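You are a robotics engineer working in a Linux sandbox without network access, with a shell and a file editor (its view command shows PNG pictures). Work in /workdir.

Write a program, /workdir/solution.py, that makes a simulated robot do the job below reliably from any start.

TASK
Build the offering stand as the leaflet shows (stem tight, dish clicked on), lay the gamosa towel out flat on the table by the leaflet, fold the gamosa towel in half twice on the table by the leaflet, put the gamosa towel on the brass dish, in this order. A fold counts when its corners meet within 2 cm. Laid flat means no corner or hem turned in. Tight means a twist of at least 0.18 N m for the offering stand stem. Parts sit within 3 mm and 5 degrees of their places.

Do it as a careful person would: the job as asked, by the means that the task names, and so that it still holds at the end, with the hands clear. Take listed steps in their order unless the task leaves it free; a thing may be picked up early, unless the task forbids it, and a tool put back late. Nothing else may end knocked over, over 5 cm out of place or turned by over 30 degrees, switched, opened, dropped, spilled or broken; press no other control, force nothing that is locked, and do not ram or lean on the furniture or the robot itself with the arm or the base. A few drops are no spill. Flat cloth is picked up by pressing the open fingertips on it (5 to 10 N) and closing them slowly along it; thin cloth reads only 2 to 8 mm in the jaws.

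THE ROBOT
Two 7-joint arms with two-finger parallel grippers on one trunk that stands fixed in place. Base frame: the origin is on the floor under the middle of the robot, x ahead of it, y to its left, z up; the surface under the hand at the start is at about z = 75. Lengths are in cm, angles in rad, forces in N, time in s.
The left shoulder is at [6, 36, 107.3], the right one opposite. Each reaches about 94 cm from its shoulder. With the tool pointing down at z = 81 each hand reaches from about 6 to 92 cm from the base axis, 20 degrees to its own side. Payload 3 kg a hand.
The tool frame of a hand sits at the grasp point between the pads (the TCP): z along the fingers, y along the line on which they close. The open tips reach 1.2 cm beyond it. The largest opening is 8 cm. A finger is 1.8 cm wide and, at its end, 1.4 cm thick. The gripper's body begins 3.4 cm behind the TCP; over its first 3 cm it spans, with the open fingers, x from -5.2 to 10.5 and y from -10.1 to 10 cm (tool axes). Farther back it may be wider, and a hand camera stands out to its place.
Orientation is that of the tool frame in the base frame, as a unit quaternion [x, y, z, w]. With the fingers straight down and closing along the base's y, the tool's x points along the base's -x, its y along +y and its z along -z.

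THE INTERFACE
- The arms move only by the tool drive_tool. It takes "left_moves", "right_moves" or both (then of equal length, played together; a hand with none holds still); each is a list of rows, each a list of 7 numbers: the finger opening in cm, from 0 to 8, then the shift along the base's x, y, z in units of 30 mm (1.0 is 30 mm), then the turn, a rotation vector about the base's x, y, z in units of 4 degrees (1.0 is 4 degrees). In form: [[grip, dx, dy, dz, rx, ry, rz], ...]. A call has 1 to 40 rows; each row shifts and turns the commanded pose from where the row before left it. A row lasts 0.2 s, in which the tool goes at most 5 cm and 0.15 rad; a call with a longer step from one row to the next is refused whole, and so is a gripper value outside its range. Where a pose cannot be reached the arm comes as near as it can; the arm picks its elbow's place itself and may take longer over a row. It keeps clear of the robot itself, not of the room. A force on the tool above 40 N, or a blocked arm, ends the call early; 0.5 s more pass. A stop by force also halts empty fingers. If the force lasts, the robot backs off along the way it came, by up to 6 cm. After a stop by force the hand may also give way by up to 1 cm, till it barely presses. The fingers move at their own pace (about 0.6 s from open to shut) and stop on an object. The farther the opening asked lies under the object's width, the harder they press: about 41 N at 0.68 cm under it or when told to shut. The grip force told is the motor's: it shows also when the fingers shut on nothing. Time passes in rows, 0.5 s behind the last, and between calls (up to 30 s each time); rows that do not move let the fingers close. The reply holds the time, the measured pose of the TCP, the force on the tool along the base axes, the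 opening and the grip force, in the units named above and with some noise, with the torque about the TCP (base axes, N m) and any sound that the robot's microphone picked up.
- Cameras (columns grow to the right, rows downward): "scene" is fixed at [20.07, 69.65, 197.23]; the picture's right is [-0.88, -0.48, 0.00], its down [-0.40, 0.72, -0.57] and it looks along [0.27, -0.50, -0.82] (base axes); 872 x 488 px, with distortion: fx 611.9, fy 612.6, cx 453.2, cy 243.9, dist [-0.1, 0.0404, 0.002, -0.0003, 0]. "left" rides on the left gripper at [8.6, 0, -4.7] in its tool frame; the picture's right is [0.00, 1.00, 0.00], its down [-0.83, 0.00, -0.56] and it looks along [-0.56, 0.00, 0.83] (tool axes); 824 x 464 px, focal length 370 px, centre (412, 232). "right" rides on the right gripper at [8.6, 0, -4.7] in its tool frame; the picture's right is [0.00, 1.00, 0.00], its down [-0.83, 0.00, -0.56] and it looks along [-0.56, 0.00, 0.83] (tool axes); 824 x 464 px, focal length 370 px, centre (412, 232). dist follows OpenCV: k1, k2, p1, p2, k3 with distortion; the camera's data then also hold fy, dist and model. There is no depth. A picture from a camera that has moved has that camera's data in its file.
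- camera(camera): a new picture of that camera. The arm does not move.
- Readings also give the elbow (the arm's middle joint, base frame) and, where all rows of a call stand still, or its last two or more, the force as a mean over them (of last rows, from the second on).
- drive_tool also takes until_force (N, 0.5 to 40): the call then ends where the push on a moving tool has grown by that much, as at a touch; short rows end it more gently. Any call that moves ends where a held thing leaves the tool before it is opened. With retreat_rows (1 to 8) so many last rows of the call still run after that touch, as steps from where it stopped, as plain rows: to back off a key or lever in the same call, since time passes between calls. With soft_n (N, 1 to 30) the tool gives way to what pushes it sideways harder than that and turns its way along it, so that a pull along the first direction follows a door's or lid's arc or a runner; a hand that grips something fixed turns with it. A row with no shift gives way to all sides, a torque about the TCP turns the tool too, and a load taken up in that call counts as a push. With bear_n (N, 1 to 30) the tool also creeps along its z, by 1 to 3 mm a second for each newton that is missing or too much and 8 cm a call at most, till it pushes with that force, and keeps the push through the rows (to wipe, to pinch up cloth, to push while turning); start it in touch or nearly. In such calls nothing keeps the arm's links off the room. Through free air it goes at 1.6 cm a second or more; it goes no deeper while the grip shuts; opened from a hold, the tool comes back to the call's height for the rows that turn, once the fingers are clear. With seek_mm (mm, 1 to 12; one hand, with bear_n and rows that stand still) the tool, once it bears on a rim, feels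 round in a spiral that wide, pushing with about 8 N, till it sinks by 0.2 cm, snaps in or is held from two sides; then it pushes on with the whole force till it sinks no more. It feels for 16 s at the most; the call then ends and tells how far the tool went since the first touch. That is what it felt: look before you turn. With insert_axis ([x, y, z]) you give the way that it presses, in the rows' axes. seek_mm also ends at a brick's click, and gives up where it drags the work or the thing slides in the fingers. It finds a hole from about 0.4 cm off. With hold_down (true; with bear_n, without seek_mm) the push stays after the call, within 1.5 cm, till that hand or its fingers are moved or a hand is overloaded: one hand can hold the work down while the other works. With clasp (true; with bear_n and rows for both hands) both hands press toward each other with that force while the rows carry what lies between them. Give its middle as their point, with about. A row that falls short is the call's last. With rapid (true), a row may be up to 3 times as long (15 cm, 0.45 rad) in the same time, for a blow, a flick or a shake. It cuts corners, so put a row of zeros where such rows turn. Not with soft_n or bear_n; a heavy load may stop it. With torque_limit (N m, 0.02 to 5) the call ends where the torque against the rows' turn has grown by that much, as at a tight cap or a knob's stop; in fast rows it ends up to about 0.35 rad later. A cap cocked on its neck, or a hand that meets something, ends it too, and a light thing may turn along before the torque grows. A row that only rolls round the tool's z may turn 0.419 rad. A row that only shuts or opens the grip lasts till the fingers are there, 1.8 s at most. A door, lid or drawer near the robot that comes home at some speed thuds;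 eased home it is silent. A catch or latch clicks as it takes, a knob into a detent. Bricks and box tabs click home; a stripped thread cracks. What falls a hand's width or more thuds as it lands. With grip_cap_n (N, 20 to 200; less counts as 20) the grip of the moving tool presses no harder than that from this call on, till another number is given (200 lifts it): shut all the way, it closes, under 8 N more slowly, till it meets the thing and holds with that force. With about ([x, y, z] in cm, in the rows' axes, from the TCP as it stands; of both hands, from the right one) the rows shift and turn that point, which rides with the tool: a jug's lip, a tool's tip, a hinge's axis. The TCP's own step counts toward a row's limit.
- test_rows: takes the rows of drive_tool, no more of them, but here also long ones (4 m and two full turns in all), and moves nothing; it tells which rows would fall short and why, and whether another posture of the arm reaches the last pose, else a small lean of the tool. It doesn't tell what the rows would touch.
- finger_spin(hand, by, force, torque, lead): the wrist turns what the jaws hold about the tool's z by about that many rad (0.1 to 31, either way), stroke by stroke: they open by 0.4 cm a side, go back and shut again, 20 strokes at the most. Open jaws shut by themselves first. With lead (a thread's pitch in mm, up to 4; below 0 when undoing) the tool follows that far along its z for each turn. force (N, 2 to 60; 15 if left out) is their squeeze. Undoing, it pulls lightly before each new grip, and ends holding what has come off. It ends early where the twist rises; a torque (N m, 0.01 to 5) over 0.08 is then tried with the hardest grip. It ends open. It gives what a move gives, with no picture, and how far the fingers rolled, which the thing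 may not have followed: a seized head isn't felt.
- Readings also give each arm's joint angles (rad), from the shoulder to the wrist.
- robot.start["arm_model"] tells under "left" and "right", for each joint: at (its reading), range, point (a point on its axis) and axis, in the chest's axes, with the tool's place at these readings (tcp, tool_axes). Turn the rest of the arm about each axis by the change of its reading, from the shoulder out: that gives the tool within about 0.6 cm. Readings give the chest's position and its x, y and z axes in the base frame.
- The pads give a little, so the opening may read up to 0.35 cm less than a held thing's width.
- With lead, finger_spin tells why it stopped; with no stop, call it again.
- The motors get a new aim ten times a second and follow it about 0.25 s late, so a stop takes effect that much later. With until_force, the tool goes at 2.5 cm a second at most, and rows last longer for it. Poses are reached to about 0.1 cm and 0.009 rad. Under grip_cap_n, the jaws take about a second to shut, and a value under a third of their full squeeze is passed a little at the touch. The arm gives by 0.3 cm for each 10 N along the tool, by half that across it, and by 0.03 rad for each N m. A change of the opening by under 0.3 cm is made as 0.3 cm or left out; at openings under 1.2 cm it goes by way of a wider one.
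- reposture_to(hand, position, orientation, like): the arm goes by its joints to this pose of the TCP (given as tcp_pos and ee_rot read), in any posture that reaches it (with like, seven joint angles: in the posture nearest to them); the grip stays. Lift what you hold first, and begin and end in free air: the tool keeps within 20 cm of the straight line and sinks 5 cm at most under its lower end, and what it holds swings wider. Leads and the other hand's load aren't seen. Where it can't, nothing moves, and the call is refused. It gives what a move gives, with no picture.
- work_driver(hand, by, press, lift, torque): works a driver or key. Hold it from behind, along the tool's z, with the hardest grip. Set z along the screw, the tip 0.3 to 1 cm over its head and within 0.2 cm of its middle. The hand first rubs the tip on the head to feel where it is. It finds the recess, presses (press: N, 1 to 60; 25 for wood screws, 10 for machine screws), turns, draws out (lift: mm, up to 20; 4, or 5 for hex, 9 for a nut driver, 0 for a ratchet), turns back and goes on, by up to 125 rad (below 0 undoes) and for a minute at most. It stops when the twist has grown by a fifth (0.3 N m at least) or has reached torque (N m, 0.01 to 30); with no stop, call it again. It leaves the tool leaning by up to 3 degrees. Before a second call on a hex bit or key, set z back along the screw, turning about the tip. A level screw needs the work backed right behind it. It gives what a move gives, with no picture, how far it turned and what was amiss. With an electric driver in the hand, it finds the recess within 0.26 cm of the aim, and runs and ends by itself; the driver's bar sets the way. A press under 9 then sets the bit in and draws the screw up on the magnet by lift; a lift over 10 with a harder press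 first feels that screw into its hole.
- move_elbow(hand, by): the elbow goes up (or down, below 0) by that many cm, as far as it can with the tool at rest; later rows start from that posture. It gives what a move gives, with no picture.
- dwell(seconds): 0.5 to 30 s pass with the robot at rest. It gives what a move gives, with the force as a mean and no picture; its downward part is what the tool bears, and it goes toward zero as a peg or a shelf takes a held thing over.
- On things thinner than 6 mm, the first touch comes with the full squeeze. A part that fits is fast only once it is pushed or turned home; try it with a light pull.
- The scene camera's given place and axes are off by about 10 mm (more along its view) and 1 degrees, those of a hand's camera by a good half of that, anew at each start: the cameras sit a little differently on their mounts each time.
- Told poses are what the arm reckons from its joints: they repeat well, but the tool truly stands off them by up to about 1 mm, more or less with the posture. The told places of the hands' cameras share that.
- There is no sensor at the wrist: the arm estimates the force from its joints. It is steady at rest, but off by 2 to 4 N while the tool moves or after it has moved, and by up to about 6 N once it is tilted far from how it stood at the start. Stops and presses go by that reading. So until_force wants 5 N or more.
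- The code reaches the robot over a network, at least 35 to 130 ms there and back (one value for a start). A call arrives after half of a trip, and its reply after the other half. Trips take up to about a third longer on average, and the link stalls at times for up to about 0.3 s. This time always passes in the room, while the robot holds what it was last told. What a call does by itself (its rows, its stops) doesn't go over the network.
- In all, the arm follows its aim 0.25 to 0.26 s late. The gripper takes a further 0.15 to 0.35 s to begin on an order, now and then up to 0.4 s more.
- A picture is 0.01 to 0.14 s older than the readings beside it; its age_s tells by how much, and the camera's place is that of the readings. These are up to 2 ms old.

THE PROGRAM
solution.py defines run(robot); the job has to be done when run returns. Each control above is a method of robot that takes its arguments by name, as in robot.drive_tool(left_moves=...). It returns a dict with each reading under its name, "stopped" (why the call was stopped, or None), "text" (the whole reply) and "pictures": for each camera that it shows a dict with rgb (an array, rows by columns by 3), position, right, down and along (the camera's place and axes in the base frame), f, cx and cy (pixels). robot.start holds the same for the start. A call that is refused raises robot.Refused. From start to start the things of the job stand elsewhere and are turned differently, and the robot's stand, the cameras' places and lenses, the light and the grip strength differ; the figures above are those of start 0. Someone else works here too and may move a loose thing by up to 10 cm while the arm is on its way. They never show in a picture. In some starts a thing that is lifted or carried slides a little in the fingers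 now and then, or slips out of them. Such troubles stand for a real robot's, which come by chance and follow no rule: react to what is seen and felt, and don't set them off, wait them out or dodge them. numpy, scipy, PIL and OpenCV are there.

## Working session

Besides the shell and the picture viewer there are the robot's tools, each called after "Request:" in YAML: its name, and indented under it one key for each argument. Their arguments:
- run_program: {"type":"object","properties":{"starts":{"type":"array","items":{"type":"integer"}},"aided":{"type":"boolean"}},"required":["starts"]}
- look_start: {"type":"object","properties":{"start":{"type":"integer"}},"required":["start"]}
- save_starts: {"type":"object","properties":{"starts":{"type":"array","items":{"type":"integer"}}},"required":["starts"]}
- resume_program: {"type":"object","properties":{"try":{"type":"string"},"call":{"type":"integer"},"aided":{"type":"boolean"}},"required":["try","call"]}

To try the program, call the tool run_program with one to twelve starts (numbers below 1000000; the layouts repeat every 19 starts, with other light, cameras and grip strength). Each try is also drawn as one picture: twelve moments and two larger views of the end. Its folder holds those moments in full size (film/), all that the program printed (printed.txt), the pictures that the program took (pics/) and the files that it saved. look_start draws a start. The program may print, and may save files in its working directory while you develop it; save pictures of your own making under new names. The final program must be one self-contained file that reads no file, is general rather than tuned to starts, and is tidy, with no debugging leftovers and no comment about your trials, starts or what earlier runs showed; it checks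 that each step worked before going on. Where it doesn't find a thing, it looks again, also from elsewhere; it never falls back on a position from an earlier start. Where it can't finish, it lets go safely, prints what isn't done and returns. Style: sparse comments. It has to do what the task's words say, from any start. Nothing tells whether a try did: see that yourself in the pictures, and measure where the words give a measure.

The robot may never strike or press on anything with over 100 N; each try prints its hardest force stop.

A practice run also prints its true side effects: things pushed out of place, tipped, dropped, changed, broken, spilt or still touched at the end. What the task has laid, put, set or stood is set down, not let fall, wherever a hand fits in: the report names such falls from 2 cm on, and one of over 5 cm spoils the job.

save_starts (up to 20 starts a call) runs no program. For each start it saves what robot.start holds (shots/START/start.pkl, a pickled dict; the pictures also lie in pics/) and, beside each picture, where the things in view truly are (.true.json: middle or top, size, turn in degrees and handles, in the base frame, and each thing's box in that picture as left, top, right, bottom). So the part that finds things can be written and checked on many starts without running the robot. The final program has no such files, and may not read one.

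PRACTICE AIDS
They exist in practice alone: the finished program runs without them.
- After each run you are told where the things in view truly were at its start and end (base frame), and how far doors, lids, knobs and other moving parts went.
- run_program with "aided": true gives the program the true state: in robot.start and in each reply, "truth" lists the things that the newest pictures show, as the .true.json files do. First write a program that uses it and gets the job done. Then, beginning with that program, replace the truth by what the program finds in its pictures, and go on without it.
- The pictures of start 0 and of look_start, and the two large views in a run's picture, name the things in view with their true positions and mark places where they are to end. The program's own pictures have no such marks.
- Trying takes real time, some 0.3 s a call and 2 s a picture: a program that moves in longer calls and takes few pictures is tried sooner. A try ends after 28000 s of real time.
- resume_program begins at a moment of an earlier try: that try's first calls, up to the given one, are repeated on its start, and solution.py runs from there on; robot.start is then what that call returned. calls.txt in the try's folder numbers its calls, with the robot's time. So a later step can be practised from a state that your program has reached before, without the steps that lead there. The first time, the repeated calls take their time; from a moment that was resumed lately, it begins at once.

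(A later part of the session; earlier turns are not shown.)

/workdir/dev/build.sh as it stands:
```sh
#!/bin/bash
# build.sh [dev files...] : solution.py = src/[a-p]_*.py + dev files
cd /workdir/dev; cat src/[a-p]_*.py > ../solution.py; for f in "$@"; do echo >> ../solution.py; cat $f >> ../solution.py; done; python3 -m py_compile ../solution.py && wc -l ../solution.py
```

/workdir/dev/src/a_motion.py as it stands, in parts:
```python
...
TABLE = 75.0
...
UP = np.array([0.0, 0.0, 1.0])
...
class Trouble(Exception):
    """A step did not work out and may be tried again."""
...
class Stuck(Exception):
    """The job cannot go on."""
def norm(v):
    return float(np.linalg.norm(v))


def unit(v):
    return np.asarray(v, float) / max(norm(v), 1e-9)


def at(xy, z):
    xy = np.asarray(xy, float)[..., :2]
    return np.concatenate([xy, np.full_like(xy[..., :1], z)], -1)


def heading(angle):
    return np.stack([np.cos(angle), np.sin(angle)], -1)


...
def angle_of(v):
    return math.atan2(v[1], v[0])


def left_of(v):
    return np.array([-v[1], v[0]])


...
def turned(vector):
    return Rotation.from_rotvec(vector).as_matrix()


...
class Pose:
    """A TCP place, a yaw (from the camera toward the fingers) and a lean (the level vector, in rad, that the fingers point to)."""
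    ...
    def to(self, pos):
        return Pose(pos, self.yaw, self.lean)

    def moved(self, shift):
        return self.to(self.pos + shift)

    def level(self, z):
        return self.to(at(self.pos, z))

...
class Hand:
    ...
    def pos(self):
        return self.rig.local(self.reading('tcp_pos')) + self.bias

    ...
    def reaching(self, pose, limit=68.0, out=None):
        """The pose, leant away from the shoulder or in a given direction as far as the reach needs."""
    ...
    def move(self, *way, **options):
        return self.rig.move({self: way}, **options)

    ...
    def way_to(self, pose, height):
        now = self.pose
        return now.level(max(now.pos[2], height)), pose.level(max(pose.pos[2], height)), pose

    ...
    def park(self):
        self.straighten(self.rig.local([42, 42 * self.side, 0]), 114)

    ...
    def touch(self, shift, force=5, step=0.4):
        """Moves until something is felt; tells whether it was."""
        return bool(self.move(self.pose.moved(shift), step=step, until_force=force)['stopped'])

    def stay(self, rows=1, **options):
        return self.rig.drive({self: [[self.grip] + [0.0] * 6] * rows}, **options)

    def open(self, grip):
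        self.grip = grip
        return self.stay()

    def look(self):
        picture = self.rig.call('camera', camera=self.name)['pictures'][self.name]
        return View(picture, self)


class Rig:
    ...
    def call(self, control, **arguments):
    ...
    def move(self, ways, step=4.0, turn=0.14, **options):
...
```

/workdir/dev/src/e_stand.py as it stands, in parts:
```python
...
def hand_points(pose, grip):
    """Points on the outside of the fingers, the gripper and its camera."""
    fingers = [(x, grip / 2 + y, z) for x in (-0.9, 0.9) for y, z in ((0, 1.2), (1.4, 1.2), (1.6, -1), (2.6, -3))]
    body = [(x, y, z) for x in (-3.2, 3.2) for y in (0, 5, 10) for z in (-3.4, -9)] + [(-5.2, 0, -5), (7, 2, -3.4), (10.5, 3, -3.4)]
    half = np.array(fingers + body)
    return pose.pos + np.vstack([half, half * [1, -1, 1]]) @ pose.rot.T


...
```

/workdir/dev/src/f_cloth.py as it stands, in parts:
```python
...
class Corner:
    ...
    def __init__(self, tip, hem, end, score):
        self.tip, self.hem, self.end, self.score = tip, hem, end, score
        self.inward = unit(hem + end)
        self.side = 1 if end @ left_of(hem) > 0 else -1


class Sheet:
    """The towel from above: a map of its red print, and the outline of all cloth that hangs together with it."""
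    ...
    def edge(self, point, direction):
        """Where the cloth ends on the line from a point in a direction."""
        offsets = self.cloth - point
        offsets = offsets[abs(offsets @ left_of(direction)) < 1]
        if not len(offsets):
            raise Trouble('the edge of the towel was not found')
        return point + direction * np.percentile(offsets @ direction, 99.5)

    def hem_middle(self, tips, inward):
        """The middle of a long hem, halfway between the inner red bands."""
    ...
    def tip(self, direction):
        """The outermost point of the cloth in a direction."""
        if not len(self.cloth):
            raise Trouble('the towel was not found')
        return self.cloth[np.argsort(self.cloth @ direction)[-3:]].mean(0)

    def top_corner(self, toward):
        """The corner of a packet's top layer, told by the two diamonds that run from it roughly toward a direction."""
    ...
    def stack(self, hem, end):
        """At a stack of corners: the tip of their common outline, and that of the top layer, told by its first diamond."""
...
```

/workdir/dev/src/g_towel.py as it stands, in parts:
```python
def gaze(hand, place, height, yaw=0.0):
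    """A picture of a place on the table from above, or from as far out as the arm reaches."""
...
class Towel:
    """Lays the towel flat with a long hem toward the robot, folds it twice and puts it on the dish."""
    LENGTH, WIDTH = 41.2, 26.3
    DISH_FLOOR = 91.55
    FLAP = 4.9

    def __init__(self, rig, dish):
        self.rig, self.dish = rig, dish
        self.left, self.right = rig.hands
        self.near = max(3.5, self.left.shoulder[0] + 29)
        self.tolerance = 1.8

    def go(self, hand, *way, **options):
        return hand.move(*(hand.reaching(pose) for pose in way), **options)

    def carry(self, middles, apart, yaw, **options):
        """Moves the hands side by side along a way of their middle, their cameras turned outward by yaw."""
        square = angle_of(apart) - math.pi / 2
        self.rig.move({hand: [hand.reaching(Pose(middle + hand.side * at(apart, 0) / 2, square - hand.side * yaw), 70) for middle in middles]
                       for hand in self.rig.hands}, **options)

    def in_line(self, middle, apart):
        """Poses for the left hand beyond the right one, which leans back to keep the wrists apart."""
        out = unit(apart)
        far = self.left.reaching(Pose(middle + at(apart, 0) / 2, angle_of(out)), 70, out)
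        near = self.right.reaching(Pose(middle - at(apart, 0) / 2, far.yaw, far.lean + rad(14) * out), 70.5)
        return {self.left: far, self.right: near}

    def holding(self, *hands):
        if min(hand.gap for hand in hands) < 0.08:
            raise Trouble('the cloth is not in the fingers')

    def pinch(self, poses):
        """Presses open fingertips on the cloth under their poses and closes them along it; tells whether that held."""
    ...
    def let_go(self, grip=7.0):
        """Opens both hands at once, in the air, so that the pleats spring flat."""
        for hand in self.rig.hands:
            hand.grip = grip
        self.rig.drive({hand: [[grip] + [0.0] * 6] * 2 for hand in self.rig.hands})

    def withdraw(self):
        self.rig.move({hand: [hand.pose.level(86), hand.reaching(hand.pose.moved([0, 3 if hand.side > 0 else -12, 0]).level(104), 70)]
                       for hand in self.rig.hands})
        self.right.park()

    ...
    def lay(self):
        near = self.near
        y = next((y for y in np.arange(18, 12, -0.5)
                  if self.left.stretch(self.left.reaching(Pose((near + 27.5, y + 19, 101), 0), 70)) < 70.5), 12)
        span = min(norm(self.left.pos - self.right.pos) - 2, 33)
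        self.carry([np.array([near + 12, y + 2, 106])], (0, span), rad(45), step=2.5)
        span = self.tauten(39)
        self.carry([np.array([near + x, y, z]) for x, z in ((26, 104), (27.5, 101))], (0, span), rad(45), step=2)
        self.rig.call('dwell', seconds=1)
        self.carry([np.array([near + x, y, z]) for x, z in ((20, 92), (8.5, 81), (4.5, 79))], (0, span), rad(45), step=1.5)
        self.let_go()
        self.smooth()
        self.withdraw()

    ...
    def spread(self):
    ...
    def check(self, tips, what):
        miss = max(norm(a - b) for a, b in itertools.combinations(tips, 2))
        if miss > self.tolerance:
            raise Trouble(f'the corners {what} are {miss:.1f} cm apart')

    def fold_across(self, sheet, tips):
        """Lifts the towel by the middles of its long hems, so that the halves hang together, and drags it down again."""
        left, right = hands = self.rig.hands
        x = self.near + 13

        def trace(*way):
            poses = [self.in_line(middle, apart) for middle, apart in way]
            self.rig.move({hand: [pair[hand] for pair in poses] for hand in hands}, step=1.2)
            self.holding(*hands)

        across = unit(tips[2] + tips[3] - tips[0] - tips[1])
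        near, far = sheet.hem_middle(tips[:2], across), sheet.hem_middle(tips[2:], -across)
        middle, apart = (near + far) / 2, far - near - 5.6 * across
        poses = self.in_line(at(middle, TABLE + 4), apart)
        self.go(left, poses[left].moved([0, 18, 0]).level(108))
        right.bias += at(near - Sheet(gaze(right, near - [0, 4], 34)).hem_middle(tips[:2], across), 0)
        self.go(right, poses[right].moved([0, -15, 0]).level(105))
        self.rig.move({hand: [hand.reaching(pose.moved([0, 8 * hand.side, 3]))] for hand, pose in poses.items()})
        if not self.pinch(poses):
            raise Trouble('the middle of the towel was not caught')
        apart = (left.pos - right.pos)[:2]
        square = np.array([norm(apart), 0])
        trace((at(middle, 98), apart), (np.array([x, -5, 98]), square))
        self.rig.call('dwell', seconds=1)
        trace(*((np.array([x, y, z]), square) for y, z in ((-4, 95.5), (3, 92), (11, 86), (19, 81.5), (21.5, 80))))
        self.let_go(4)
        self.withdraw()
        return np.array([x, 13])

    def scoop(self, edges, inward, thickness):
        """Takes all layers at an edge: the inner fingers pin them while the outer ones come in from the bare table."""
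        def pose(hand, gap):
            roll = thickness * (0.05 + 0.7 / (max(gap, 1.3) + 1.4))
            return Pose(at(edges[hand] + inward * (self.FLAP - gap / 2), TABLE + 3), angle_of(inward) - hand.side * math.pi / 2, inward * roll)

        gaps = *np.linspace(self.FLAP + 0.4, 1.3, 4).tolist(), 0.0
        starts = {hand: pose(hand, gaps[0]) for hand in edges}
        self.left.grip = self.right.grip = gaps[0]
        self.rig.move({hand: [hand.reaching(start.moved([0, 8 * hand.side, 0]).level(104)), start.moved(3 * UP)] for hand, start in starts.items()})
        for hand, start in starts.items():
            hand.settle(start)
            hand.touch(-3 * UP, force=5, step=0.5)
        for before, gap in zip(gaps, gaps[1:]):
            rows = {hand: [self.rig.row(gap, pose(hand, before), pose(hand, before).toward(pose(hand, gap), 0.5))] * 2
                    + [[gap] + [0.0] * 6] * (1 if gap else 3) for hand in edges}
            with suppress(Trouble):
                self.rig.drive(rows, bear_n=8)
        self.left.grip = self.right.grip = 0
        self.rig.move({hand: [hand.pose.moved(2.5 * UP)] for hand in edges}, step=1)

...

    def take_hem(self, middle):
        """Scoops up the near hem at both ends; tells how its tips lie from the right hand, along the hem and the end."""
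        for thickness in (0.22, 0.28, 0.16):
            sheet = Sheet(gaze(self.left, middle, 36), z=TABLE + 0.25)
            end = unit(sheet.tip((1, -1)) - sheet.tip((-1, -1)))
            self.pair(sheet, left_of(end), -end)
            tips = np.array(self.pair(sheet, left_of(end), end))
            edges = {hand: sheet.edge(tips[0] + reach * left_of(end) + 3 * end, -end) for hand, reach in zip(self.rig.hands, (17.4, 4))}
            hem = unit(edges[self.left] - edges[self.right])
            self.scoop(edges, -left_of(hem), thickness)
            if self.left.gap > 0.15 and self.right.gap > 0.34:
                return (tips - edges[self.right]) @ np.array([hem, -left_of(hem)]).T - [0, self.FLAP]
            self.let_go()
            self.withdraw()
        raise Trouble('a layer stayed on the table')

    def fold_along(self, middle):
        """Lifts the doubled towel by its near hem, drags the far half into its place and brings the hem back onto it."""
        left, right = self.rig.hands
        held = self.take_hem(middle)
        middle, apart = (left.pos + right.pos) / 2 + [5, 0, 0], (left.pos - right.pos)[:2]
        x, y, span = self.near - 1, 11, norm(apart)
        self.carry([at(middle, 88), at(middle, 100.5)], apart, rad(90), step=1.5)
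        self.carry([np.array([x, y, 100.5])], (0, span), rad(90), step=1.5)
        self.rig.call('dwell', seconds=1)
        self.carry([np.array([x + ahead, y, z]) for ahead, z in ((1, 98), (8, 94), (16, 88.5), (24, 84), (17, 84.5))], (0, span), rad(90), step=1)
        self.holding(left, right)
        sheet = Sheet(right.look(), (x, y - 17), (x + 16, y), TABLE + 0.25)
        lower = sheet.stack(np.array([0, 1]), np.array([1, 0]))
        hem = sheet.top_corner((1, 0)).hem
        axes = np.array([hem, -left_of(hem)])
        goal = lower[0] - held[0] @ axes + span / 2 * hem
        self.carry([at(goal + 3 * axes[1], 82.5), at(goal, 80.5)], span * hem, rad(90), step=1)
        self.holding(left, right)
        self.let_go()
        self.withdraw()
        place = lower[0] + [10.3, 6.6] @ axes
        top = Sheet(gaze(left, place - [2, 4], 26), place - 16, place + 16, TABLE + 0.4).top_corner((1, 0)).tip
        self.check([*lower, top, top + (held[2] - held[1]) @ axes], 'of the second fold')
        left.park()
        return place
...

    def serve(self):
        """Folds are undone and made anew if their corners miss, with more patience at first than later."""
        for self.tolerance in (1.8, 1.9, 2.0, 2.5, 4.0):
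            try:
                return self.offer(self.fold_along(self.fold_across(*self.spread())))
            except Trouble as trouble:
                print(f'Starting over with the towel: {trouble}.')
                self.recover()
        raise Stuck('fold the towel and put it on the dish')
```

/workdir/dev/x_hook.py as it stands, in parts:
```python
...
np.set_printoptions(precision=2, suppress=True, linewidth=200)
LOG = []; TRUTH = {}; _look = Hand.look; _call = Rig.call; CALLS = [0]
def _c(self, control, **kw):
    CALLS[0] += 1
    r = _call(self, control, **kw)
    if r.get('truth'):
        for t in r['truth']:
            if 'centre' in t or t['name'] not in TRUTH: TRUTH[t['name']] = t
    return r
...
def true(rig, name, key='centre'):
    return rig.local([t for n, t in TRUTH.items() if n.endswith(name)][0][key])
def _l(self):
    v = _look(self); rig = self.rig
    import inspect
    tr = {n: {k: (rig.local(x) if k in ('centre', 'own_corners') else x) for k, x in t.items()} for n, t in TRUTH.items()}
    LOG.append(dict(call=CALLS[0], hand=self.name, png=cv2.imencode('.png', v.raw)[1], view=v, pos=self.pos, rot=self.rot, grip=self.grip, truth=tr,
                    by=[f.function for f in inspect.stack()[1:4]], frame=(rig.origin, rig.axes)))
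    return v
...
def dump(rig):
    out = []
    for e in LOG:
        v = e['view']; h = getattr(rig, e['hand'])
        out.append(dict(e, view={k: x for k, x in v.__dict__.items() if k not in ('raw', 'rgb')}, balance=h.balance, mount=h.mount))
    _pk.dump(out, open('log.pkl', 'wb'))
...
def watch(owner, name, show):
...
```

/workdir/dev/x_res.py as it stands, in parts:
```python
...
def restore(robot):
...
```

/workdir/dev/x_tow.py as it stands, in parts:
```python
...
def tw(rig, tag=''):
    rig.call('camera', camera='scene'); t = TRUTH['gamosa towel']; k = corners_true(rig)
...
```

```bash
cd /workdir/dev; cat > x_s1.py <<'EOF'
def land(t, way, rel=4):
    rig = t.rig; L, R = hands = rig.hands
    x = t.near + 13; square = np.array([20.7, 0]); square[0] = norm(L.pos - R.pos)
    def trace(*way):
        poses = [t.in_line(np.array([x, y, z]), square) for y, z, _ in way]
        rig.move({h: [Pose(p[h].pos, p[h].yaw, p[h].lean + [0, -rad(w[2])]) for p, w in zip(poses, way)] for h in hands}, step=1.2, turn=0.1)
    for part in way:
        trace(*part); tw(rig, str(part[-1]))
    t.let_go(rel); k = tw(rig, 'released')
    rig.move({h: [h.pose.moved([0, 0, 2])] for h in hands}); R.look()
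    y = k[:, 1].mean() + 16.5
    for h in hands: h.grip = 0
    trace((y, 81, 0), (y, 78, 0))
    for h in hands: h.touch(-3 * UP, force=5, step=0.4)
    tw(rig, 'touched'); print(L.pos, R.pos)
    for i in range(2):
        rig.move({h: [h.pose.moved([0, 0.8, 0])] for h in hands}, step=0.3, bear_n=4); tw(rig, 'stroked')
    rig.move({h: [h.pose.moved([0, 0, 5])] for h in hands}); R.look()
    tw(rig, 'end')
def run(robot):
    rig, dish = restore(robot); t = Towel(rig, dish); t.tolerance = 9
    c = robot.start['clock']; v = VARIANTS[min(VARIANTS, key=lambda k: abs(k - c))]
    print(c, v, _tm.strftime('%H:%M:%S'))
    try: land(t, v)
    except Trouble as e: print('TROUBLE', e); tw(rig)
    finally: dump(rig); print(_tm.strftime('%H:%M:%S'))
EOF
cat > x_v.py <<'EOF'
VARIANTS = {476.8: [[(-4, 95.5, 0), (3, 92, 0), (11, 86, 0), (19, 81.5, 0)], [(21.5, 79, 0)], [(23.5, 77.2, 0), (25, 77, 0)], [(23.5, 79.5, 0)]]}
EOF
./build.sh x_hook.py x_res.py x_tow.py x_v.py x_s1.py
```

```text
1673 ../solution.py
```

Request:
resume_program:
  try: "100_start100"
  call: 281
  aided: true

```text
start 100: the program ran to its end; ended at 500 s after 24 calls; force stops 0; side effects: none; picture: runs/111_start100/film.png
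truly, at the start (base frame, cm): offering stand foot middle [61.0, -39.9, 80.3], turned -91.0 degrees; petal ring middle [43.5, -27.0, 75.6], turned 20.0 degrees; silver collar middle [43.2, -37.3, 76.0], turned -3.0 degrees; offering stand stem middle [45.6, -47.0, 77.5], turned -105.0 degrees; brass dish middle [59.0, -14.0, 76.7], turned -90.0 degrees; gamosa towel middle [52.5, 16.8, 76.9], its own corners [[46.2, 20.7, 76.1], [46.1, 7.8, 78.3], [55.0, 2.1, 76.1], [58.4, 21.9, 75.1]], 28% lying open; table by the leaflet top [59.5, -10.0, 75.0], turned -90.0 degrees; brass dish top [59.0, -14.0, 76.5], turned -90.0 degrees
truly, at the end (base frame, cm): offering stand foot middle [61.0, -40.3, 80.3], turned -83.0 degrees; brass dish middle [61.0, -40.3, 91.7], turned -123.0 degrees; gamosa towel middle [54.1, 8.0, 75.2], its own corners [[67.7, -1.8, 75.1], [67.0, -1.2, 75.1], [40.5, -1.8, 75.1], [41.0, -2.2, 75.4]], 52% lying open; table by the leaflet top [59.5, -10.0, 75.0], turned -90.0 degrees; brass dish top [61.0, -40.3, 91.5], turned -123.0 degrees; offering stand leaflet middle [85.0, -10.0, 88.3], turned -90.0 degrees; jar lid middle [100.0, -10.0, 86.1], turned 102.0 degrees
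476.8 [[(-4, 95.5, 0), (3, 92, 0), (11, 86, 0), (19, 81.5, 0)], [(21.5, 79, 0)], [(23.5, 77.2, 0), (25, 77, 0)], [(23.5, 79.5, 0)]] 10:56:43

 W2 (19, 81.5, 0) 30.1,1.9,75.1 29.3,2.8,75.1 2.9,2.4,75.1 3.5,1.4,75.3 0.46 81.8  PAIRS 1.2 1.2 
 W4 (21.5, 79, 0) 30.2,3.4,75.1 29.3,4.3,75.1 2.9,3.9,75.1 3.4,2.9,75.2 0.47 79.4  PAIRS 1.1 1.3 
 W6 (25, 77, 0) 30.1,6.1,75.1 29.4,6.8,75.1 2.9,6.3,75.1 3.4,5.8,75.4 0.49 77.3  PAIRS 0.8 1.0 
 W8 (23.5, 79.5, 0) 30.1,6.1,75.1 29.3,6.7,75.1 2.9,6.3,75.1 3.4,5.9,75.4 0.45 79.8  PAIRS 0.7 1.0 
 W10 released 30.0,6.1,75.1 29.3,6.7,75.1 2.9,6.3,75.1 3.4,5.9,75.5 0.5 76.8  PAIRS 0.8 0.9 
 W16 touched 30.0,6.1,75.1 29.3,6.7,75.1 2.9,6.3,75.1 3.4,5.9,75.4 0.5 76.8  PAIRS 0.7 0.9 [26.76 22.81 76.54] [ 6.34 22.86 76.73]

 W18 stroked 30.1,6.8,75.1 29.4,7.4,75.1 2.9,7.0,75.1 3.4,6.5,75.4 0.51 76.8  PAIRS 0.8 0.9 
 W20 stroked 30.2,7.7,75.1 29.5,8.3,75.1 3.0,7.7,75.1 3.5,7.3,75.4 0.52 76.8  PAIRS 0.7 0.9 
 W23 end 30.2,7.7,75.1 29.5,8.3,75.1 3.0,7.7,75.1 3.5,7.3,75.4 0.52 76.7  PAIRS 0.7 0.9 10:59:16
```

```bash
cd /workdir; diff tmp/g_towel_106.py tmp/g_towel_107.py | grep '^>' | cut -c3-; cut -c1-400 runs/088*/printed.txt runs/089*/printed.txt; ls -la --time-style=full-iso runs/048_*/film.png runs/048_*/pics/000_scene.png | awk '{print $7,$9}'
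```

```text
        x = self.WIDTH / 2 - 3.6
    def slanted(self, hand, pos):
        """The lean at which a lower finger gets under overhanging cloth while the gripper clears table and robot."""
        return Pose(pos, rad(45) - hand.side * math.pi / 2, heading(rad(45)) * rad(42))

    def clamp(self, spots, least):
        """Takes overhanging cloth by its faces: the lower fingers come under it and lift it against the upper ones."""
        def along(*shifts):
            return {hand: [self.slanted(hand, at(spot, TABLE) + shift) for shift in shifts] for hand, spot in spots.items()}

        for hand in spots:
            hand.grip = 6.5
        self.rig.move(along((4, 0, 22), (-1.5, -1.5, 10), (-1.8, -1.8, 1.2)), step=3)
        self.rig.move(along((0, 0, 0.9), (-0.2, -0.2, 3.2)), step=0.6)
        self.dev_mid()
        self.grasp(spots, 0)
        if min(hand.gap for hand in spots) < least:
            raise Trouble('not all layers are in the fingers')

    def dev_mid(self): pass

    def grasp(self, hands, grip):
        for hand in hands:
            hand.grip = grip
        self.rig.drive({hand: [[grip] + [0.0] * 6] * 2 for hand in hands})
        """Clamps the overhanging hem at both ends; tells how its tips lie from the right hand, along the hem and the end."""
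        sheet = Sheet(gaze(self.left, middle - [5, 0], 38), (-7, -14), z=TABLE + 0.15)
        end = unit(sheet.tip((1, -1)) - sheet.tip((-1, -1)))
        self.pair(sheet, left_of(end), -end)
        tips = np.array(self.pair(sheet, left_of(end), end))
        crease = sheet.edge(tips[0] + 4 * end, left_of(end))
        edges = [sheet.edge(point, -end) for point in (crease - 3.5 * left_of(end), tips[0] + 2.6 * left_of(end) + 3 * end)]
        hem = unit(edges[0] - edges[1])
        axes = np.array([hem, -left_of(hem)])
        spots = {hand: edge + 2.3 * axes[1] for hand, edge in zip(self.rig.hands, edges)}
        if max(spot[0] for spot in spots.values()) > 0.1:
            raise Trouble('the hem does not stand out over the edge')
        self.clamp(spots, 0.15)
        return (tips - spots[self.right]) @ axes.T
        left, right = hands = self.rig.hands
        x, y, span = 2.5, 11, norm(left.pos - right.pos) - 0.2

        def trace(*way, hem=np.array([0, 1])):
            def pose(hand, pos, hanging):
                pose = self.slanted(hand, pos + at(hem, 0) * span * (hand is left))
                return hand.reaching(pose.toward(Pose(pose.pos, -hand.side * math.pi / 2, (0, rad(40))), hanging), 70.5)

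            self.rig.move({hand: [pose(hand, np.array(pos), hanging) for *pos, hanging in way] for hand in hands}, step=1.2)
            self.holding(*hands)

        trace((x, right.pos[1], 86, 0.3), (x + 2, y, 96, 1), (x, y, 102.5, 1))
        self.dev_at('hang')
        trace(*((x + ahead, y, z, 1) for ahead, z in ((1, 99), (8, 95), (16, 89), (23, 84.5))))
        self.dev_at('dragged')
        trace((x + 16, y, 85.5, 1))
        self.dev_at('back')
        lower = self.dev_lower()
        hem = np.array([0, 1]); axes = np.array([hem, -left_of(hem)])
        goal = lower - held[0] @ axes
        trace((*goal + 4 * axes[1], 83, 0.4), (*goal, 79.8, 0), hem=hem)
        self.dev_at('over')
        self.grasp(hands, 5)
        self.rig.move({hand: [hand.pose.moved([-2.5, -2.5, 0]), hand.pose.moved([-2.5, -2.5, 8])] for hand in hands}, step=1)
        self.dev_at('released')
tc5.1,-1.4@92:1.54 
 W6 [21.  4. 78.] 5.5,-1.3,75.2 5.7,-1.0,75.2 3.7,0.1,75.1 4.9,-1.3,75.4 0.26 77.8  SPREAD 2.3/2.3 tc-2.9,3.4@62:1.58 
 W14 [13.  0. 78.] -2.7,3.4,75.0 -2.3,3.6,74.9 -3.5,5.5,74.6 -3.2,3.7,75.2 0.27 78.0  SPREAD 2.2/2.3 tc-3.0,3.3@63:1.60 
 W22 [13.  0. 78.] -2.7,3.4,75.0 -2.3,3.6,74.9 -3.5,5.5,74.6 -3.2,3.7,75.2 0.27 78.0  SPREAD 2.2/2.3 tc-3.0,3.3@63:1.59 TROUBLE the packet did not slide to the edge

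 W28  -2.7,3.4,75.0 -2.3,3.6,74.9 -3.5,5.5,74.6 -3.2,3.7,75.2 0.27 78.0  SPREAD 2.2/2.3 
tc5.1,-1.4@92:1.54 
 W6 [21.  4. 78.] 5.5,-1.3,75.2 5.7,-1.0,75.2 3.7,0.1,75.1 4.9,-1.3,75.4 0.26 77.8  SPREAD 2.3/2.3 tc-3.7,4.2@61:1.57 
 W15 under -3.5,4.2,76.4 -2.9,4.4,76.2 -4.2,6.1,75.7 -4.0,4.5,76.7 0.27 78.0  SPREAD 2.1/2.2 c0.43 
 W20 clamp -2.6,4.6,78.8 -2.0,4.6,78.4 -3.3,6.5,78.0 -3.0,4.9,79.2 0.26 79.2  SPREAD 2.3/2.3 
 W23 [ 12.   5. 101.] 11.9,5.0,102.8 11.9,4.9,102.6 10.2,6.4,102.5 12.1,5.5,103.5 0.1 103.5  SPREAD 2.3/2.3 
 W26 [ 24.  -5. 113.] 23.4,-4.8,114.6 23.8,-4.9,114.4 22.1,-6.4,114.2 23.0,-4.6,115.3 0.1 115.3  SPREAD 2.3/2.3 
 W29 [ 24. -39.  96.] 23.3,-40.0,97.3 23.9,-40.0,96.8 21.6,-40.7,96.7 23.0,-40.0,97.9 0.25 97.9  SPREAD 2.4/2.4 tc22.2,-43.6@123:1.62 out21.4,-44.3 top22.2,-43.5 
 W34 offer 22.4,-43.3,92.0 22.8,-43.4,91.8 20.4,-43.3,91.7 21.9,-43.5,92.2 0.27 94.6  SPREAD 2.4/2.4 
00:00:00.000000000 runs/048_start100/film.png
00:00:00.000000000 runs/048_start100/pics/000_scene.png
00:00:00.000000000 runs/048_start101/film.png
00:00:00.000000000 runs/048_start101/pics/000_scene.png
00:00:00.000000000 runs/048_start102/film.png
00:00:00.000000000 runs/048_start102/pics/000_scene.png
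00:00:00.000000000 runs/048_start103/film.png
00:00:00.000000000 runs/048_start103/pics/000_scene.png
00:00:00.000000000 runs/048_start104/film.png
00:00:00.000000000 runs/048_start104/pics/000_scene.png
00:00:00.000000000 runs/048_start105/film.png
00:00:00.000000000 runs/048_start105/pics/000_scene.png
00:00:00.000000000 runs/048_start106/film.png
00:00:00.000000000 runs/048_start106/pics/000_scene.png
00:00:00.000000000 runs/048_start108/film.png
00:00:00.000000000 runs/048_start108/pics/000_scene.png
00:00:00.000000000 runs/048_start110/film.png
00:00:00.000000000 runs/048_start110/pics/000_scene.png
00:00:00.000000000 runs/048_start114/film.png
00:00:00.000000000 runs/048_start114/pics/000_scene.png
```

```bash
cd /workdir/dev
python3 - <<'EOF'
p='src/g_towel.py'; s=open(p).read()
def rep(a,b):
    global s
    assert s.count(a)==1,(s.count(a),a)
    s=s.replace(a,b)
rep("FLAP = 4.9","FLAP = 4.1")
rep('''    def carry(self, middles, apart, yaw, **options):
        """Moves the hands side by side along a way of their middle, their cameras turned outward by yaw."""
        square = angle_of(apart) - math.pi / 2
        self.rig.move({hand: [hand.reaching(Pose(middle + hand.side * at(apart, 0) / 2, square - hand.side * yaw), 70) for middle in middles]
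                       for hand in self.rig.hands}, **options)
''','''    def together(self, pairs, **options):
        """Moves both hands through pairs of poses, raised where a leaning gripper would graze the table."""
        ways = {hand: [] for hand in self.rig.hands}
        for pair in pairs:
            points = np.vstack([hand_points(pose, 0) for pose in pair.values()])
            lowest = points[points[:, 0] > -1, 2].min()
            for hand, pose in pair.items():
                ways[hand].append(pose.moved(UP * max(TABLE + 0.4 - lowest, 0)))
        self.rig.move(ways, **options)
        self.holding(*ways)

    def carry(self, middles, apart, yaw, **options):
        """Moves the hands side by side along a way of their middle, their cameras turned outward by yaw."""
        square = angle_of(apart) - math.pi / 2
        self.together([{hand: hand.reaching(Pose(middle + hand.side * at(apart, 0) / 2, square - hand.side * yaw), 70)
                        for hand in self.rig.hands} for middle in np.array(middles)], **options)
''')
rep("self.carry([np.array([near + 12, y + 2, 106])],","self.carry([(near + 12, y + 2, 106)],")
rep("self.carry([np.array([near + x, y, z]) for x, z in ((26, 104), (27.5, 101))]","self.carry([(near + x, y, z) for x, z in ((26, 104), (27.5, 101))]")
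rep("self.carry([np.array([near + x, y, z]) for x, z in ((20, 92), (8.5, 81), (4.5, 79))]","self.carry([(near + x, y, z) for x, z in ((20, 92), (8.5, 81), (4.5, 79))]")
i=s.index("    def fold_across"); j=s.index("    def scoop")
s=s[:i]+'''    def fold_across(self, sheet, tips):
        """Lifts the towel by the middles of its long hems, so that the halves hang together, and drags it down again.

        The drag ends low over the table, which draws the upper layer level with the lower one.
        """
        left, right = self.rig.hands
        across = unit(tips[2] + tips[3] - tips[0] - tips[1])
        near, far = sheet.hem_middle(tips[:2], across), sheet.hem_middle(tips[2:], -across)
        middle = (near + far) / 2
        poses = self.in_line(at(middle, TABLE + 4), far - near - 5.6 * across)
        self.go(left, poses[left].moved([0, 18, 0]).level(108))
        right.bias += at(near - Sheet(gaze(right, near - [0, 4], 34)).hem_middle(tips[:2], across), 0)
        self.go(right, poses[right].moved([0, -15, 0]).level(105))
        self.rig.move({hand: [hand.reaching(pose.moved([0, 8 * hand.side, 3]))] for hand, pose in poses.items()})
        if not self.pinch(poses):
            raise Trouble('the middle of the towel was not caught')
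        apart = (left.pos - right.pos)[:2]
        x, square = self.near + 13, np.array([norm(apart), 0])
        self.together([self.in_line(at(middle, 98), apart), self.in_line((x, -5, 98), square)], step=1.2)
        self.rig.call('dwell', seconds=1)
        self.together([self.in_line((x, y, z), square) for y, z in
                       ((-4, 95.5), (3, 92), (11, 86), (18.5, 81), (22, 77.2), (24, 76.8), (22.5, 79.5))], step=1.2)
        self.let_go(4)
        self.withdraw()
        return np.array([x, 14])

'''+s[j:]
i=s.index("    def take_hem"); j=s.index("    def serve")
s=s[:i]+'''    def take_hem(self, middle):
        """Scoops up the near hem at both ends; tells how its two tips lie from the right hand, along the end and the hem."""
        for thickness in (0.22, 0.28, 0.16):
            sheet = Sheet(gaze(self.left, middle, 36), z=TABLE + 0.25)
            end = unit(sheet.tip((1, -1)) - sheet.tip((-1, -1)))
            self.pair(sheet, left_of(end), -end)
            outer, *tips = self.pair(sheet, left_of(end), end)
            edges = {hand: sheet.edge(outer + reach * left_of(end) + 3 * end, -end) for hand, reach in zip(self.rig.hands, (17.4, 6.2))}
            hem = unit(edges[self.left] - edges[self.right])
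            self.scoop(edges, -left_of(hem), thickness)
            if self.left.gap > 0.15 and self.right.gap > 0.36:
                return (tips - edges[self.right]) @ np.array([-left_of(hem), hem]).T
            self.let_go()
            self.withdraw()
        raise Trouble('a layer stayed on the table')

    def packet(self, hand, middle, level=TABLE, height=26):
        """The top corner of the folded towel about a place, and the picture's map of it."""
        sheet = Sheet(gaze(hand, middle - [2, 3], level - TABLE + height), middle - 17, middle + 17, level + 0.4)
        return sheet.top_corner((1, 0) if level == TABLE else (1, 1)), sheet

    def fold_along(self, middle):
        """Lifts the doubled towel by its near hem, drags the far half into its place and brings the hem back onto it."""
        left, right = self.rig.hands
        held = self.take_hem(middle)
        y, apart = 11, np.array([0, norm(left.pos - right.pos)])
        self.carry([at((left.pos + right.pos) / 2 + [5, 0, 0], 88), (6, y, 98), (2.5, y, 100.5)], apart, rad(90), step=1.5)
        self.rig.call('dwell', seconds=1)
        self.carry([(x, y, z) for x, z in ((3.5, 98), (10, 93), (18, 86), (23.5, 79.5), (25.5, 77.2), (27.5, 77), (25, 81), (19.5, 84.5))],
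                   apart, rad(90), step=1.2)
        lower = Sheet(right.look(), (1, y - 17), (18, y), TABLE + 0.25).stack(np.array([0, 1]), np.array([1, 0]))
        goal = np.mean(lower, 0) + [self.FLAP + 0.4, -held[:, 1].mean()] + apart / 2
        self.carry([at(goal + [3, 0], 82.5), at(goal, 80.5)], apart, rad(90), step=1)
        self.let_go()
        self.withdraw()
        corner, _ = self.packet(left, lower[0] + [6.6, 10.3])
        self.check([*lower, corner.tip, corner.tip + [0, held[1, 1] - held[0, 1]]], 'of the second fold')
        return corner

    def push_out(self, corner):
        """Pushes the packet by its long crease, turning it, till its corners stand out over the table's edge."""
        hand = self.left
        for _ in range(4):
            if corner.tip[0] < -3.6:
                hand.park()
                return corner
            turn, middle = rad(60) - angle_of(corner.hem), corner.packet_middle
            spin = turned(UP * turn)[:2, :2]
            way = heading(angle_of(corner.end) + turn / 2)
            shift = -way * max((middle + spin @ (corner.tip - middle))[0] + 4.6, 0) / way[0]
            finger = middle + 6.6 * corner.end + np.clip(43 * turn / (norm(shift) + 0.1), -5.5, 5.5) * corner.hem
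            start = Pose(at(finger + 2.5 * corner.end, TABLE + 3), angle_of(corner.end))
            hand.grip = 5
            self.go(hand, *hand.way_to(start, 83))
            hand.touch(-3 * UP, step=0.5)
            z = hand.pos[2] + 0.2
            self.go(hand, start.level(z), start.to(at(finger + 0.5 * corner.end, z)),
                    Pose(at(middle + shift + spin @ (finger - middle), z), start.yaw + turn), step=0.4, turn=0.04)
            hand.move(hand.pose.moved([1, 0, 6]))
            corner, _ = self.packet(hand, middle + shift - [2, 0])
        raise Trouble('the packet did not slide to the edge')

    def clamp(self, corner):
        """Takes the overhanging corners by their faces: the lower finger comes under them and lifts them against the upper one."""
        hand, inward = self.right, unit(3.6 * corner.hem + 2.6 * corner.end)
        spot = corner.tip + inward * min((-0.3 - corner.tip[0]) / inward[0], 4.6)
        under = Pose(at(spot, TABLE + 0.3), rad(135), heading(rad(45)) * rad(42))
        hand.grip = 7
        hand.move(under.moved([6, -4, 22]), under.moved([-1, -4.5, 8]))
        hand.move(under.moved([-1, -4.5, 0]), under, under.moved(2.5 * UP), step=0.6)
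        hand.open(0)
        hand.stay(2)
        if hand.gap < 0.36:
            raise Trouble('not all layers are in the fingers')

    def offer(self, corner):
        """Takes the packet by its corners and draws it over the rim onto the dish."""
        hand = self.right
        self.clamp(self.push_out(corner))
        start, (x, y) = hand.pose, self.dish + [1.2, 0]
        self.go(hand, start.moved([2, 2, 7]), Pose((11, start.pos[1] + 4, 101), start.yaw),
                Pose((x, y + 26, 113), math.pi), step=1.5, turn=0.1)
        self.holding(hand)
        self.go(hand, *(Pose((x, y + ahead, z), math.pi, (0, rad(lean)))
                        for ahead, z, lean in ((12, 110, 0), (2, 103, 10), (-6.7, 95.5, 20))), step=1.2)
        self.holding(hand)
        hand.open(4)
        hand.move(hand.pose.moved([0, -3, 4]), hand.pose.level(106), step=1.5)
        corner, sheet = self.packet(hand, self.dish, self.DISH_FLOOR, 29)
        self.check(sheet.stack(corner.hem, corner.end), 'on the dish')
        if norm(corner.packet_middle - self.dish) > 6:
            raise Trouble('the packet is not in the middle of the dish')

'''+s[j:]
open(p,'w').write(s)
p='src/f_cloth.py'; s=open(p).read()
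rep("""        self.side = 1 if end @ left_of(hem) > 0 else -1
""","""        self.side = 1 if end @ left_of(hem) > 0 else -1
        self.packet_middle = tip + 10.3 * hem + 6.6 * end
""")
open(p,'w').write(s)
EOF
cat > x_tow.py <<'EOF'
def corners_true(rig):
    return true(rig, 'towel', 'own_corners')
def tw(rig, tag=''):
    rig.call('camera', camera='scene')
    if 'gamosa towel' not in TRUTH: return
    t = TRUTH['gamosa towel']; k = corners_true(rig)
    d = np.linalg.norm(k[:, None] - k[None], axis=2); d2 = np.linalg.norm(k[:, None, :2] - k[None, :, :2], axis=2)
    x = ' SPREAD %.1f/%.1f' % (d2.max(), d.max()) if d.max() < 9 else ' PAIRS %.1f %.1f' % tuple(np.sort(d[np.triu_indices(4, 1)])[:2]) if np.sort(d[np.triu_indices(4, 1)])[1] < 5 else ''
    print('\n W%d' % CALLS[0], _tm.strftime('%M'), tag, str(k.round(1).tolist()).replace(', ', ',').replace('],[', ' ').strip('[]'), t['lies_open'], t['top_z'], x, end=' '); return k
watch(Sheet, 'corners', lambda r, *a: '<' + ' '.join('%.1f,%.1f%s%.1f' % (*c.tip, '?RL'[c.side], c.score) for c in r) + '>')
watch(Sheet, 'stack', lambda r, *a: 'out%.1f,%.1f top%.1f,%.1f' % (*r[0], *r[1]))
for name in ('turn_out', 'lay', 'fold_across', 'push_out', 'clamp', 'offer', 'drop_off'):
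    watch(Towel, name, lambda r, t, *a, name=name: tw(t.rig, name) is None and '')
watch(Towel, 'pinch', lambda r, t, hs: 'p' + '/'.join('%.2f' % h.gap for h in hs))
watch(Towel, 'scoop', lambda r, t, hs, *a: 's' + '/'.join('%.2f' % h.gap for h in hs))
watch(Sheet, 'top_corner', lambda r, *a: 'tc%.1f,%.1f@%.0f:%.1f' % (*r.tip, math.degrees(angle_of(r.hem)), r.score))
watch(Towel, 'clamp', lambda r, t, *a: 'c%.2f' % t.right.gap)
_chk = Towel.check
def _check(self, tips, what):
    print('chk%.1f' % max(norm(a - b) for a, b in itertools.combinations(tips, 2)), end=' ')
    if 'second' in what: tw(self.rig, 'packet')
    return _chk(self, tips, what)
Towel.check = _check
EOF
cat > x_once.py <<'EOF'
def _serve(self):
    self.tolerance = 9
    try: self.offer(self.fold_along(self.fold_across(*self.spread())))
    except Trouble as e: print('TROUBLE', e); tw(self.rig)
Towel.serve = _serve
def _recover(self): raise Stuck('dev stop')
Towel.recover = _recover
EOF
cat > x_e3.py <<'EOF'
def run(robot):
    rig, dish = restore(robot); t = Towel(rig, dish); t.tolerance = 9
    try: t.offer(t.fold_along(np.array([t.near + 13, 16])))
    except Trouble as e: print('TROUBLE', e); tw(rig)
    finally: dump(rig)
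EOF
./build.sh x_hook.py x_res.py x_tow.py x_e3.py; tail -30 ../runs/111_start100/calls.txt | cut -c1-150
```

```text
1655 ../solution.py
276 454.5 s drive_tool
277 456.4 s drive_tool
278 465.2 s drive_tool
279 466.5 s drive_tool
280 475.1 s drive_tool
281 476.8 s dwell
282 476.9 s camera
283 483.0 s drive_tool
284 483.2 s camera
285 484.4 s drive_tool
286 484.6 s camera
287 486.3 s drive_tool
288 486.4 s camera
289 487.9 s drive_tool
290 488.1 s camera
291 489.5 s drive_tool
292 489.6 s camera
293 490.6 s drive_tool
294 490.7 s camera
295 492.2 s drive_tool
296 494.1 s drive_tool
297 495.8 s drive_tool
298 495.9 s camera
299 497.2 s drive_tool
300 497.3 s camera
301 498.5 s drive_tool
302 498.7 s camera
303 499.7 s drive_tool
304 499.8 s camera
305 500.0 s camera
```

```bash
cd /workdir; cp solution.py tmp/sol_e3.py; cat > solution.py <<'EOF'
import time, os
def run(robot):
    print(time.strftime('%H:%M:%S'), os.getpid(), end=' ')
    robot.dwell(seconds=6)
    print(time.strftime('%H:%M:%S'))
EOF
```

```text
(no output)
```

Request:
run_program:
  starts: [100,104,106,114]
  aided: true

```text
start 100: the program ran to its end; ended at 7 s after 1 calls; force stops 0; side effects: none; picture: runs/112_start100/film.png
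truly, at the start (base frame, cm): offering stand foot middle [61.0, -39.9, 80.3], turned -91.0 degrees; petal ring middle [43.5, -27.0, 75.6], turned 20.0 degrees; silver collar middle [43.2, -37.3, 76.0], turned -3.0 degrees; offering stand stem middle [45.6, -47.0, 77.5], turned -105.0 degrees; brass dish middle [59.0, -14.0, 76.7], turned -90.0 degrees; gamosa towel middle [52.5, 16.8, 76.9], its own corners [[46.2, 20.7, 76.1], [46.1, 7.8, 78.3], [55.0, 2.1, 76.1], [58.4, 21.9, 75.1]], 28% lying open; table by the leaflet top [59.5, -10.0, 75.0], turned -90.0 degrees; brass dish top [59.0, -14.0, 76.5], turned -90.0 degrees
truly, at the end (base frame, cm): offering stand foot middle [61.0, -39.9, 80.3], turned -91.0 degrees; petal ring middle [43.5, -27.0, 75.6], turned 20.0 degrees; silver collar middle [43.2, -37.3, 76.0], turned -3.0 degrees; offering stand stem middle [45.6, -47.0, 77.5], turned -105.0 degrees; brass dish middle [59.0, -14.0, 76.7], turned -90.0 degrees; gamosa towel middle [52.5, 16.8, 76.9], its own corners [[46.2, 20.7, 76.1], [46.1, 7.8, 78.3], [55.0, 2.1, 76.1], [58.4, 21.9, 75.1]], 28% lying open; table by the leaflet top [59.5, -10.0, 75.0], turned -90.0 degrees; brass dish top [59.0, -14.0, 76.5], turned -90.0 degrees
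11:07:08 13020 11:07:24

start 104: the program ran to its end; ended at 7 s after 1 calls; force stops 0; side effects: none; picture: runs/112_start104/film.png
truly, at the start (base frame, cm): offering stand foot middle [50.0, -35.5, 80.3], turned -90.0 degrees; petal ring middle [35.0, -22.3, 75.6], turned 8.0 degrees; silver collar middle [35.6, -31.8, 76.0], turned -3.0 degrees; offering stand stem middle [31.3, -43.0, 77.4], turned -171.0 degrees; brass dish middle [49.0, -9.0, 76.7], turned -90.0 degrees; gamosa towel middle [42.5, 21.8, 76.9], its own corners [[36.3, 25.7, 76.1], [36.1, 12.8, 78.3], [45.0, 7.0, 76.1], [48.4, 26.8, 75.1]], 28% lying open; table by the leaflet top [49.5, -5.0, 75.0], turned -90.0 degrees; brass dish top [49.0, -9.0, 76.5], turned -90.0 degrees; offering stand leaflet middle [75.0, -5.0, 88.3], turned -90.0 degrees
truly, at the end (base frame, cm): offering stand foot middle [50.0, -35.5, 80.3], turned -90.0 degrees; petal ring middle [35.0, -22.3, 75.6], turned 8.0 degrees; silver collar middle [35.6, -31.8, 76.0], turned -3.0 degrees; offering stand stem middle [31.3, -43.0, 77.4], turned -171.0 degrees; brass dish middle [49.0, -9.0, 76.7], turned -90.0 degrees; gamosa towel middle [42.5, 21.8, 76.9], its own corners [[36.3, 25.7, 76.1], [36.1, 12.8, 78.3], [45.0, 7.0, 76.1], [48.4, 26.8, 75.1]], 28% lying open; table by the leaflet top [49.5, -5.0, 75.0], turned -90.0 degrees; brass dish top [49.0, -9.0, 76.5], turned -90.0 degrees; offering stand leaflet middle [75.0, -5.0, 88.3], turned -90.0 degrees
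11:07:12 13036 11:07:25

start 106: the program ran to its end; ended at 7 s after 1 calls; force stops 0; side effects: none; picture: runs/112_start106/film.png
truly, at the start (base frame, cm): offering stand foot middle [48.1, -34.0, 80.3], turned -132.0 degrees; petal ring middle [44.9, -13.0, 75.6], turned -67.0 degrees; silver collar middle [35.5, -19.0, 76.0], turned -58.0 degrees; offering stand stem middle [29.0, -25.5, 77.4], turned 154.0 degrees; brass dish middle [63.6, -12.7, 76.7], turned -135.0 degrees; gamosa towel middle [80.8, 13.6, 76.9], its own corners [[79.2, 20.8, 76.1], [70.0, 11.8, 78.3], [72.1, 1.5, 76.1], [88.5, 13.0, 75.1]], 28% lying open; table by the leaflet top [66.8, -10.3, 75.0], turned -135.0 degrees; brass dish top [63.6, -12.7, 76.5], turned -135.0 degrees; offering stand leaflet middle [84.8, -28.3, 88.3], turned -135.0 degrees
truly, at the end (base frame, cm): offering stand foot middle [48.1, -34.0, 80.3], turned -132.0 degrees; petal ring middle [44.9, -13.0, 75.6], turned -67.0 degrees; silver collar middle [35.5, -19.0, 76.0], turned -58.0 degrees; offering stand stem middle [29.0, -25.5, 77.4], turned 154.0 degrees; brass dish middle [63.6, -12.7, 76.7], turned -135.0 degrees; gamosa towel middle [80.8, 13.6, 76.9], its own corners [[79.2, 20.8, 76.1], [70.0, 11.8, 78.3], [72.1, 1.5, 76.1], [88.5, 13.0, 75.1]], 28% lying open; table by the leaflet top [66.8, -10.3, 75.0], turned -135.0 degrees; brass dish top [63.6, -12.7, 76.5], turned -135.0 degrees; offering stand leaflet middle [84.8, -28.3, 88.3], turned -135.0 degrees
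11:07:11 13032 11:07:26

start 114: the program ran to its end; ended at 7 s after 1 calls; force stops 0; side effects: none; picture: runs/112_start114/film.png
truly, at the start (base frame, cm): offering stand foot middle [77.1, -29.2, 80.3], turned -91.0 degrees; petal ring middle [59.9, -17.0, 75.6], turned -21.0 degrees; silver collar middle [61.4, -27.8, 76.0], turned -9.0 degrees; offering stand stem middle [60.2, -37.5, 77.4], turned -160.0 degrees; brass dish middle [74.0, -4.0, 76.7], turned -90.0 degrees; gamosa towel middle [67.5, 26.8, 76.9], its own corners [[61.2, 30.7, 76.1], [61.1, 17.8, 78.3], [70.0, 12.1, 76.1], [73.4, 31.9, 75.1]], 28% lying open; table by the leaflet top [74.5, 0.0, 75.0], turned -90.0 degrees; brass dish top [74.0, -4.0, 76.5], turned -90.0 degrees
truly, at the end (base frame, cm): offering stand foot middle [77.1, -29.2, 80.3], turned -91.0 degrees; petal ring middle [59.9, -17.0, 75.6], turned -21.0 degrees; silver collar middle [61.4, -27.8, 76.0], turned -9.0 degrees; offering stand stem middle [60.2, -37.5, 77.4], turned -160.0 degrees; brass dish middle [74.0, -4.0, 76.7], turned -90.0 degrees; gamosa towel middle [67.5, 26.8, 76.9], its own corners [[61.2, 30.7, 76.1], [61.1, 17.8, 78.3], [70.0, 12.1, 76.1], [73.4, 31.9, 75.1]], 28% lying open; table by the leaflet top [74.5, 0.0, 75.0], turned -90.0 degrees; brass dish top [74.0, -4.0, 76.5], turned -90.0 degrees
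11:07:03 13011 11:07:19
```

```bash
cd /workdir/dev; python3 - <<'EOF'
s=open('x_hook.py').read()
s=s.replace("view=v, pos","view={k: x for k, x in v.__dict__.items() if k not in ('raw', 'rgb')}, pos")
s=s.replace("out.append(dict(e, view={k: x for k, x in v.__dict__.items() if k not in ('raw', 'rgb')}, balance","out.append(dict(e, balance")
s=s.replace("    CALLS[0] += 1\n","    CALLS[0] += 1\n    if _tm.time() - T0 > CAP[0] * 60: print('CAP'); raise SystemExit\n")
s=s.replace("LOG = [];","T0 = _tm.time(); CAP = [40]; LOG = [];")
open('x_hook.py','w').write(s)
EOF
cat > x_full.py <<'EOF'
RIG = []
_run = run; _R = Rig.__init__
def _ri(self, robot): _R(self, robot); RIG[:] = [self]
Rig.__init__ = _ri
watch(Stand, 'build', lambda r, s, *a: 'STATE %d %s %s' % (CALLS[0], {'dish': s.dish.place.round(2).tolist()}, _tm.strftime('%M')))
def run(robot):
    try: _run(robot)
    except SystemExit: pass
    finally: dump(RIG[0])
EOF
./build.sh x_hook.py x_tow.py x_full.py; grep -n "CAP" x_hook.py; free -m
```

```text
1649 ../solution.py
3:T0 = _tm.time(); CAP = [40]; LOG = []; TRUTH = {}; _look = Hand.look; _call = Rig.call; CALLS = [0]
6:    if _tm.time() - T0 > CAP[0] * 60: print('CAP'); raise SystemExit
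               total        used        free      shared  buff/cache   available
Mem:            3984         311        3720          13         152        3673
Swap:              0           0           0
```

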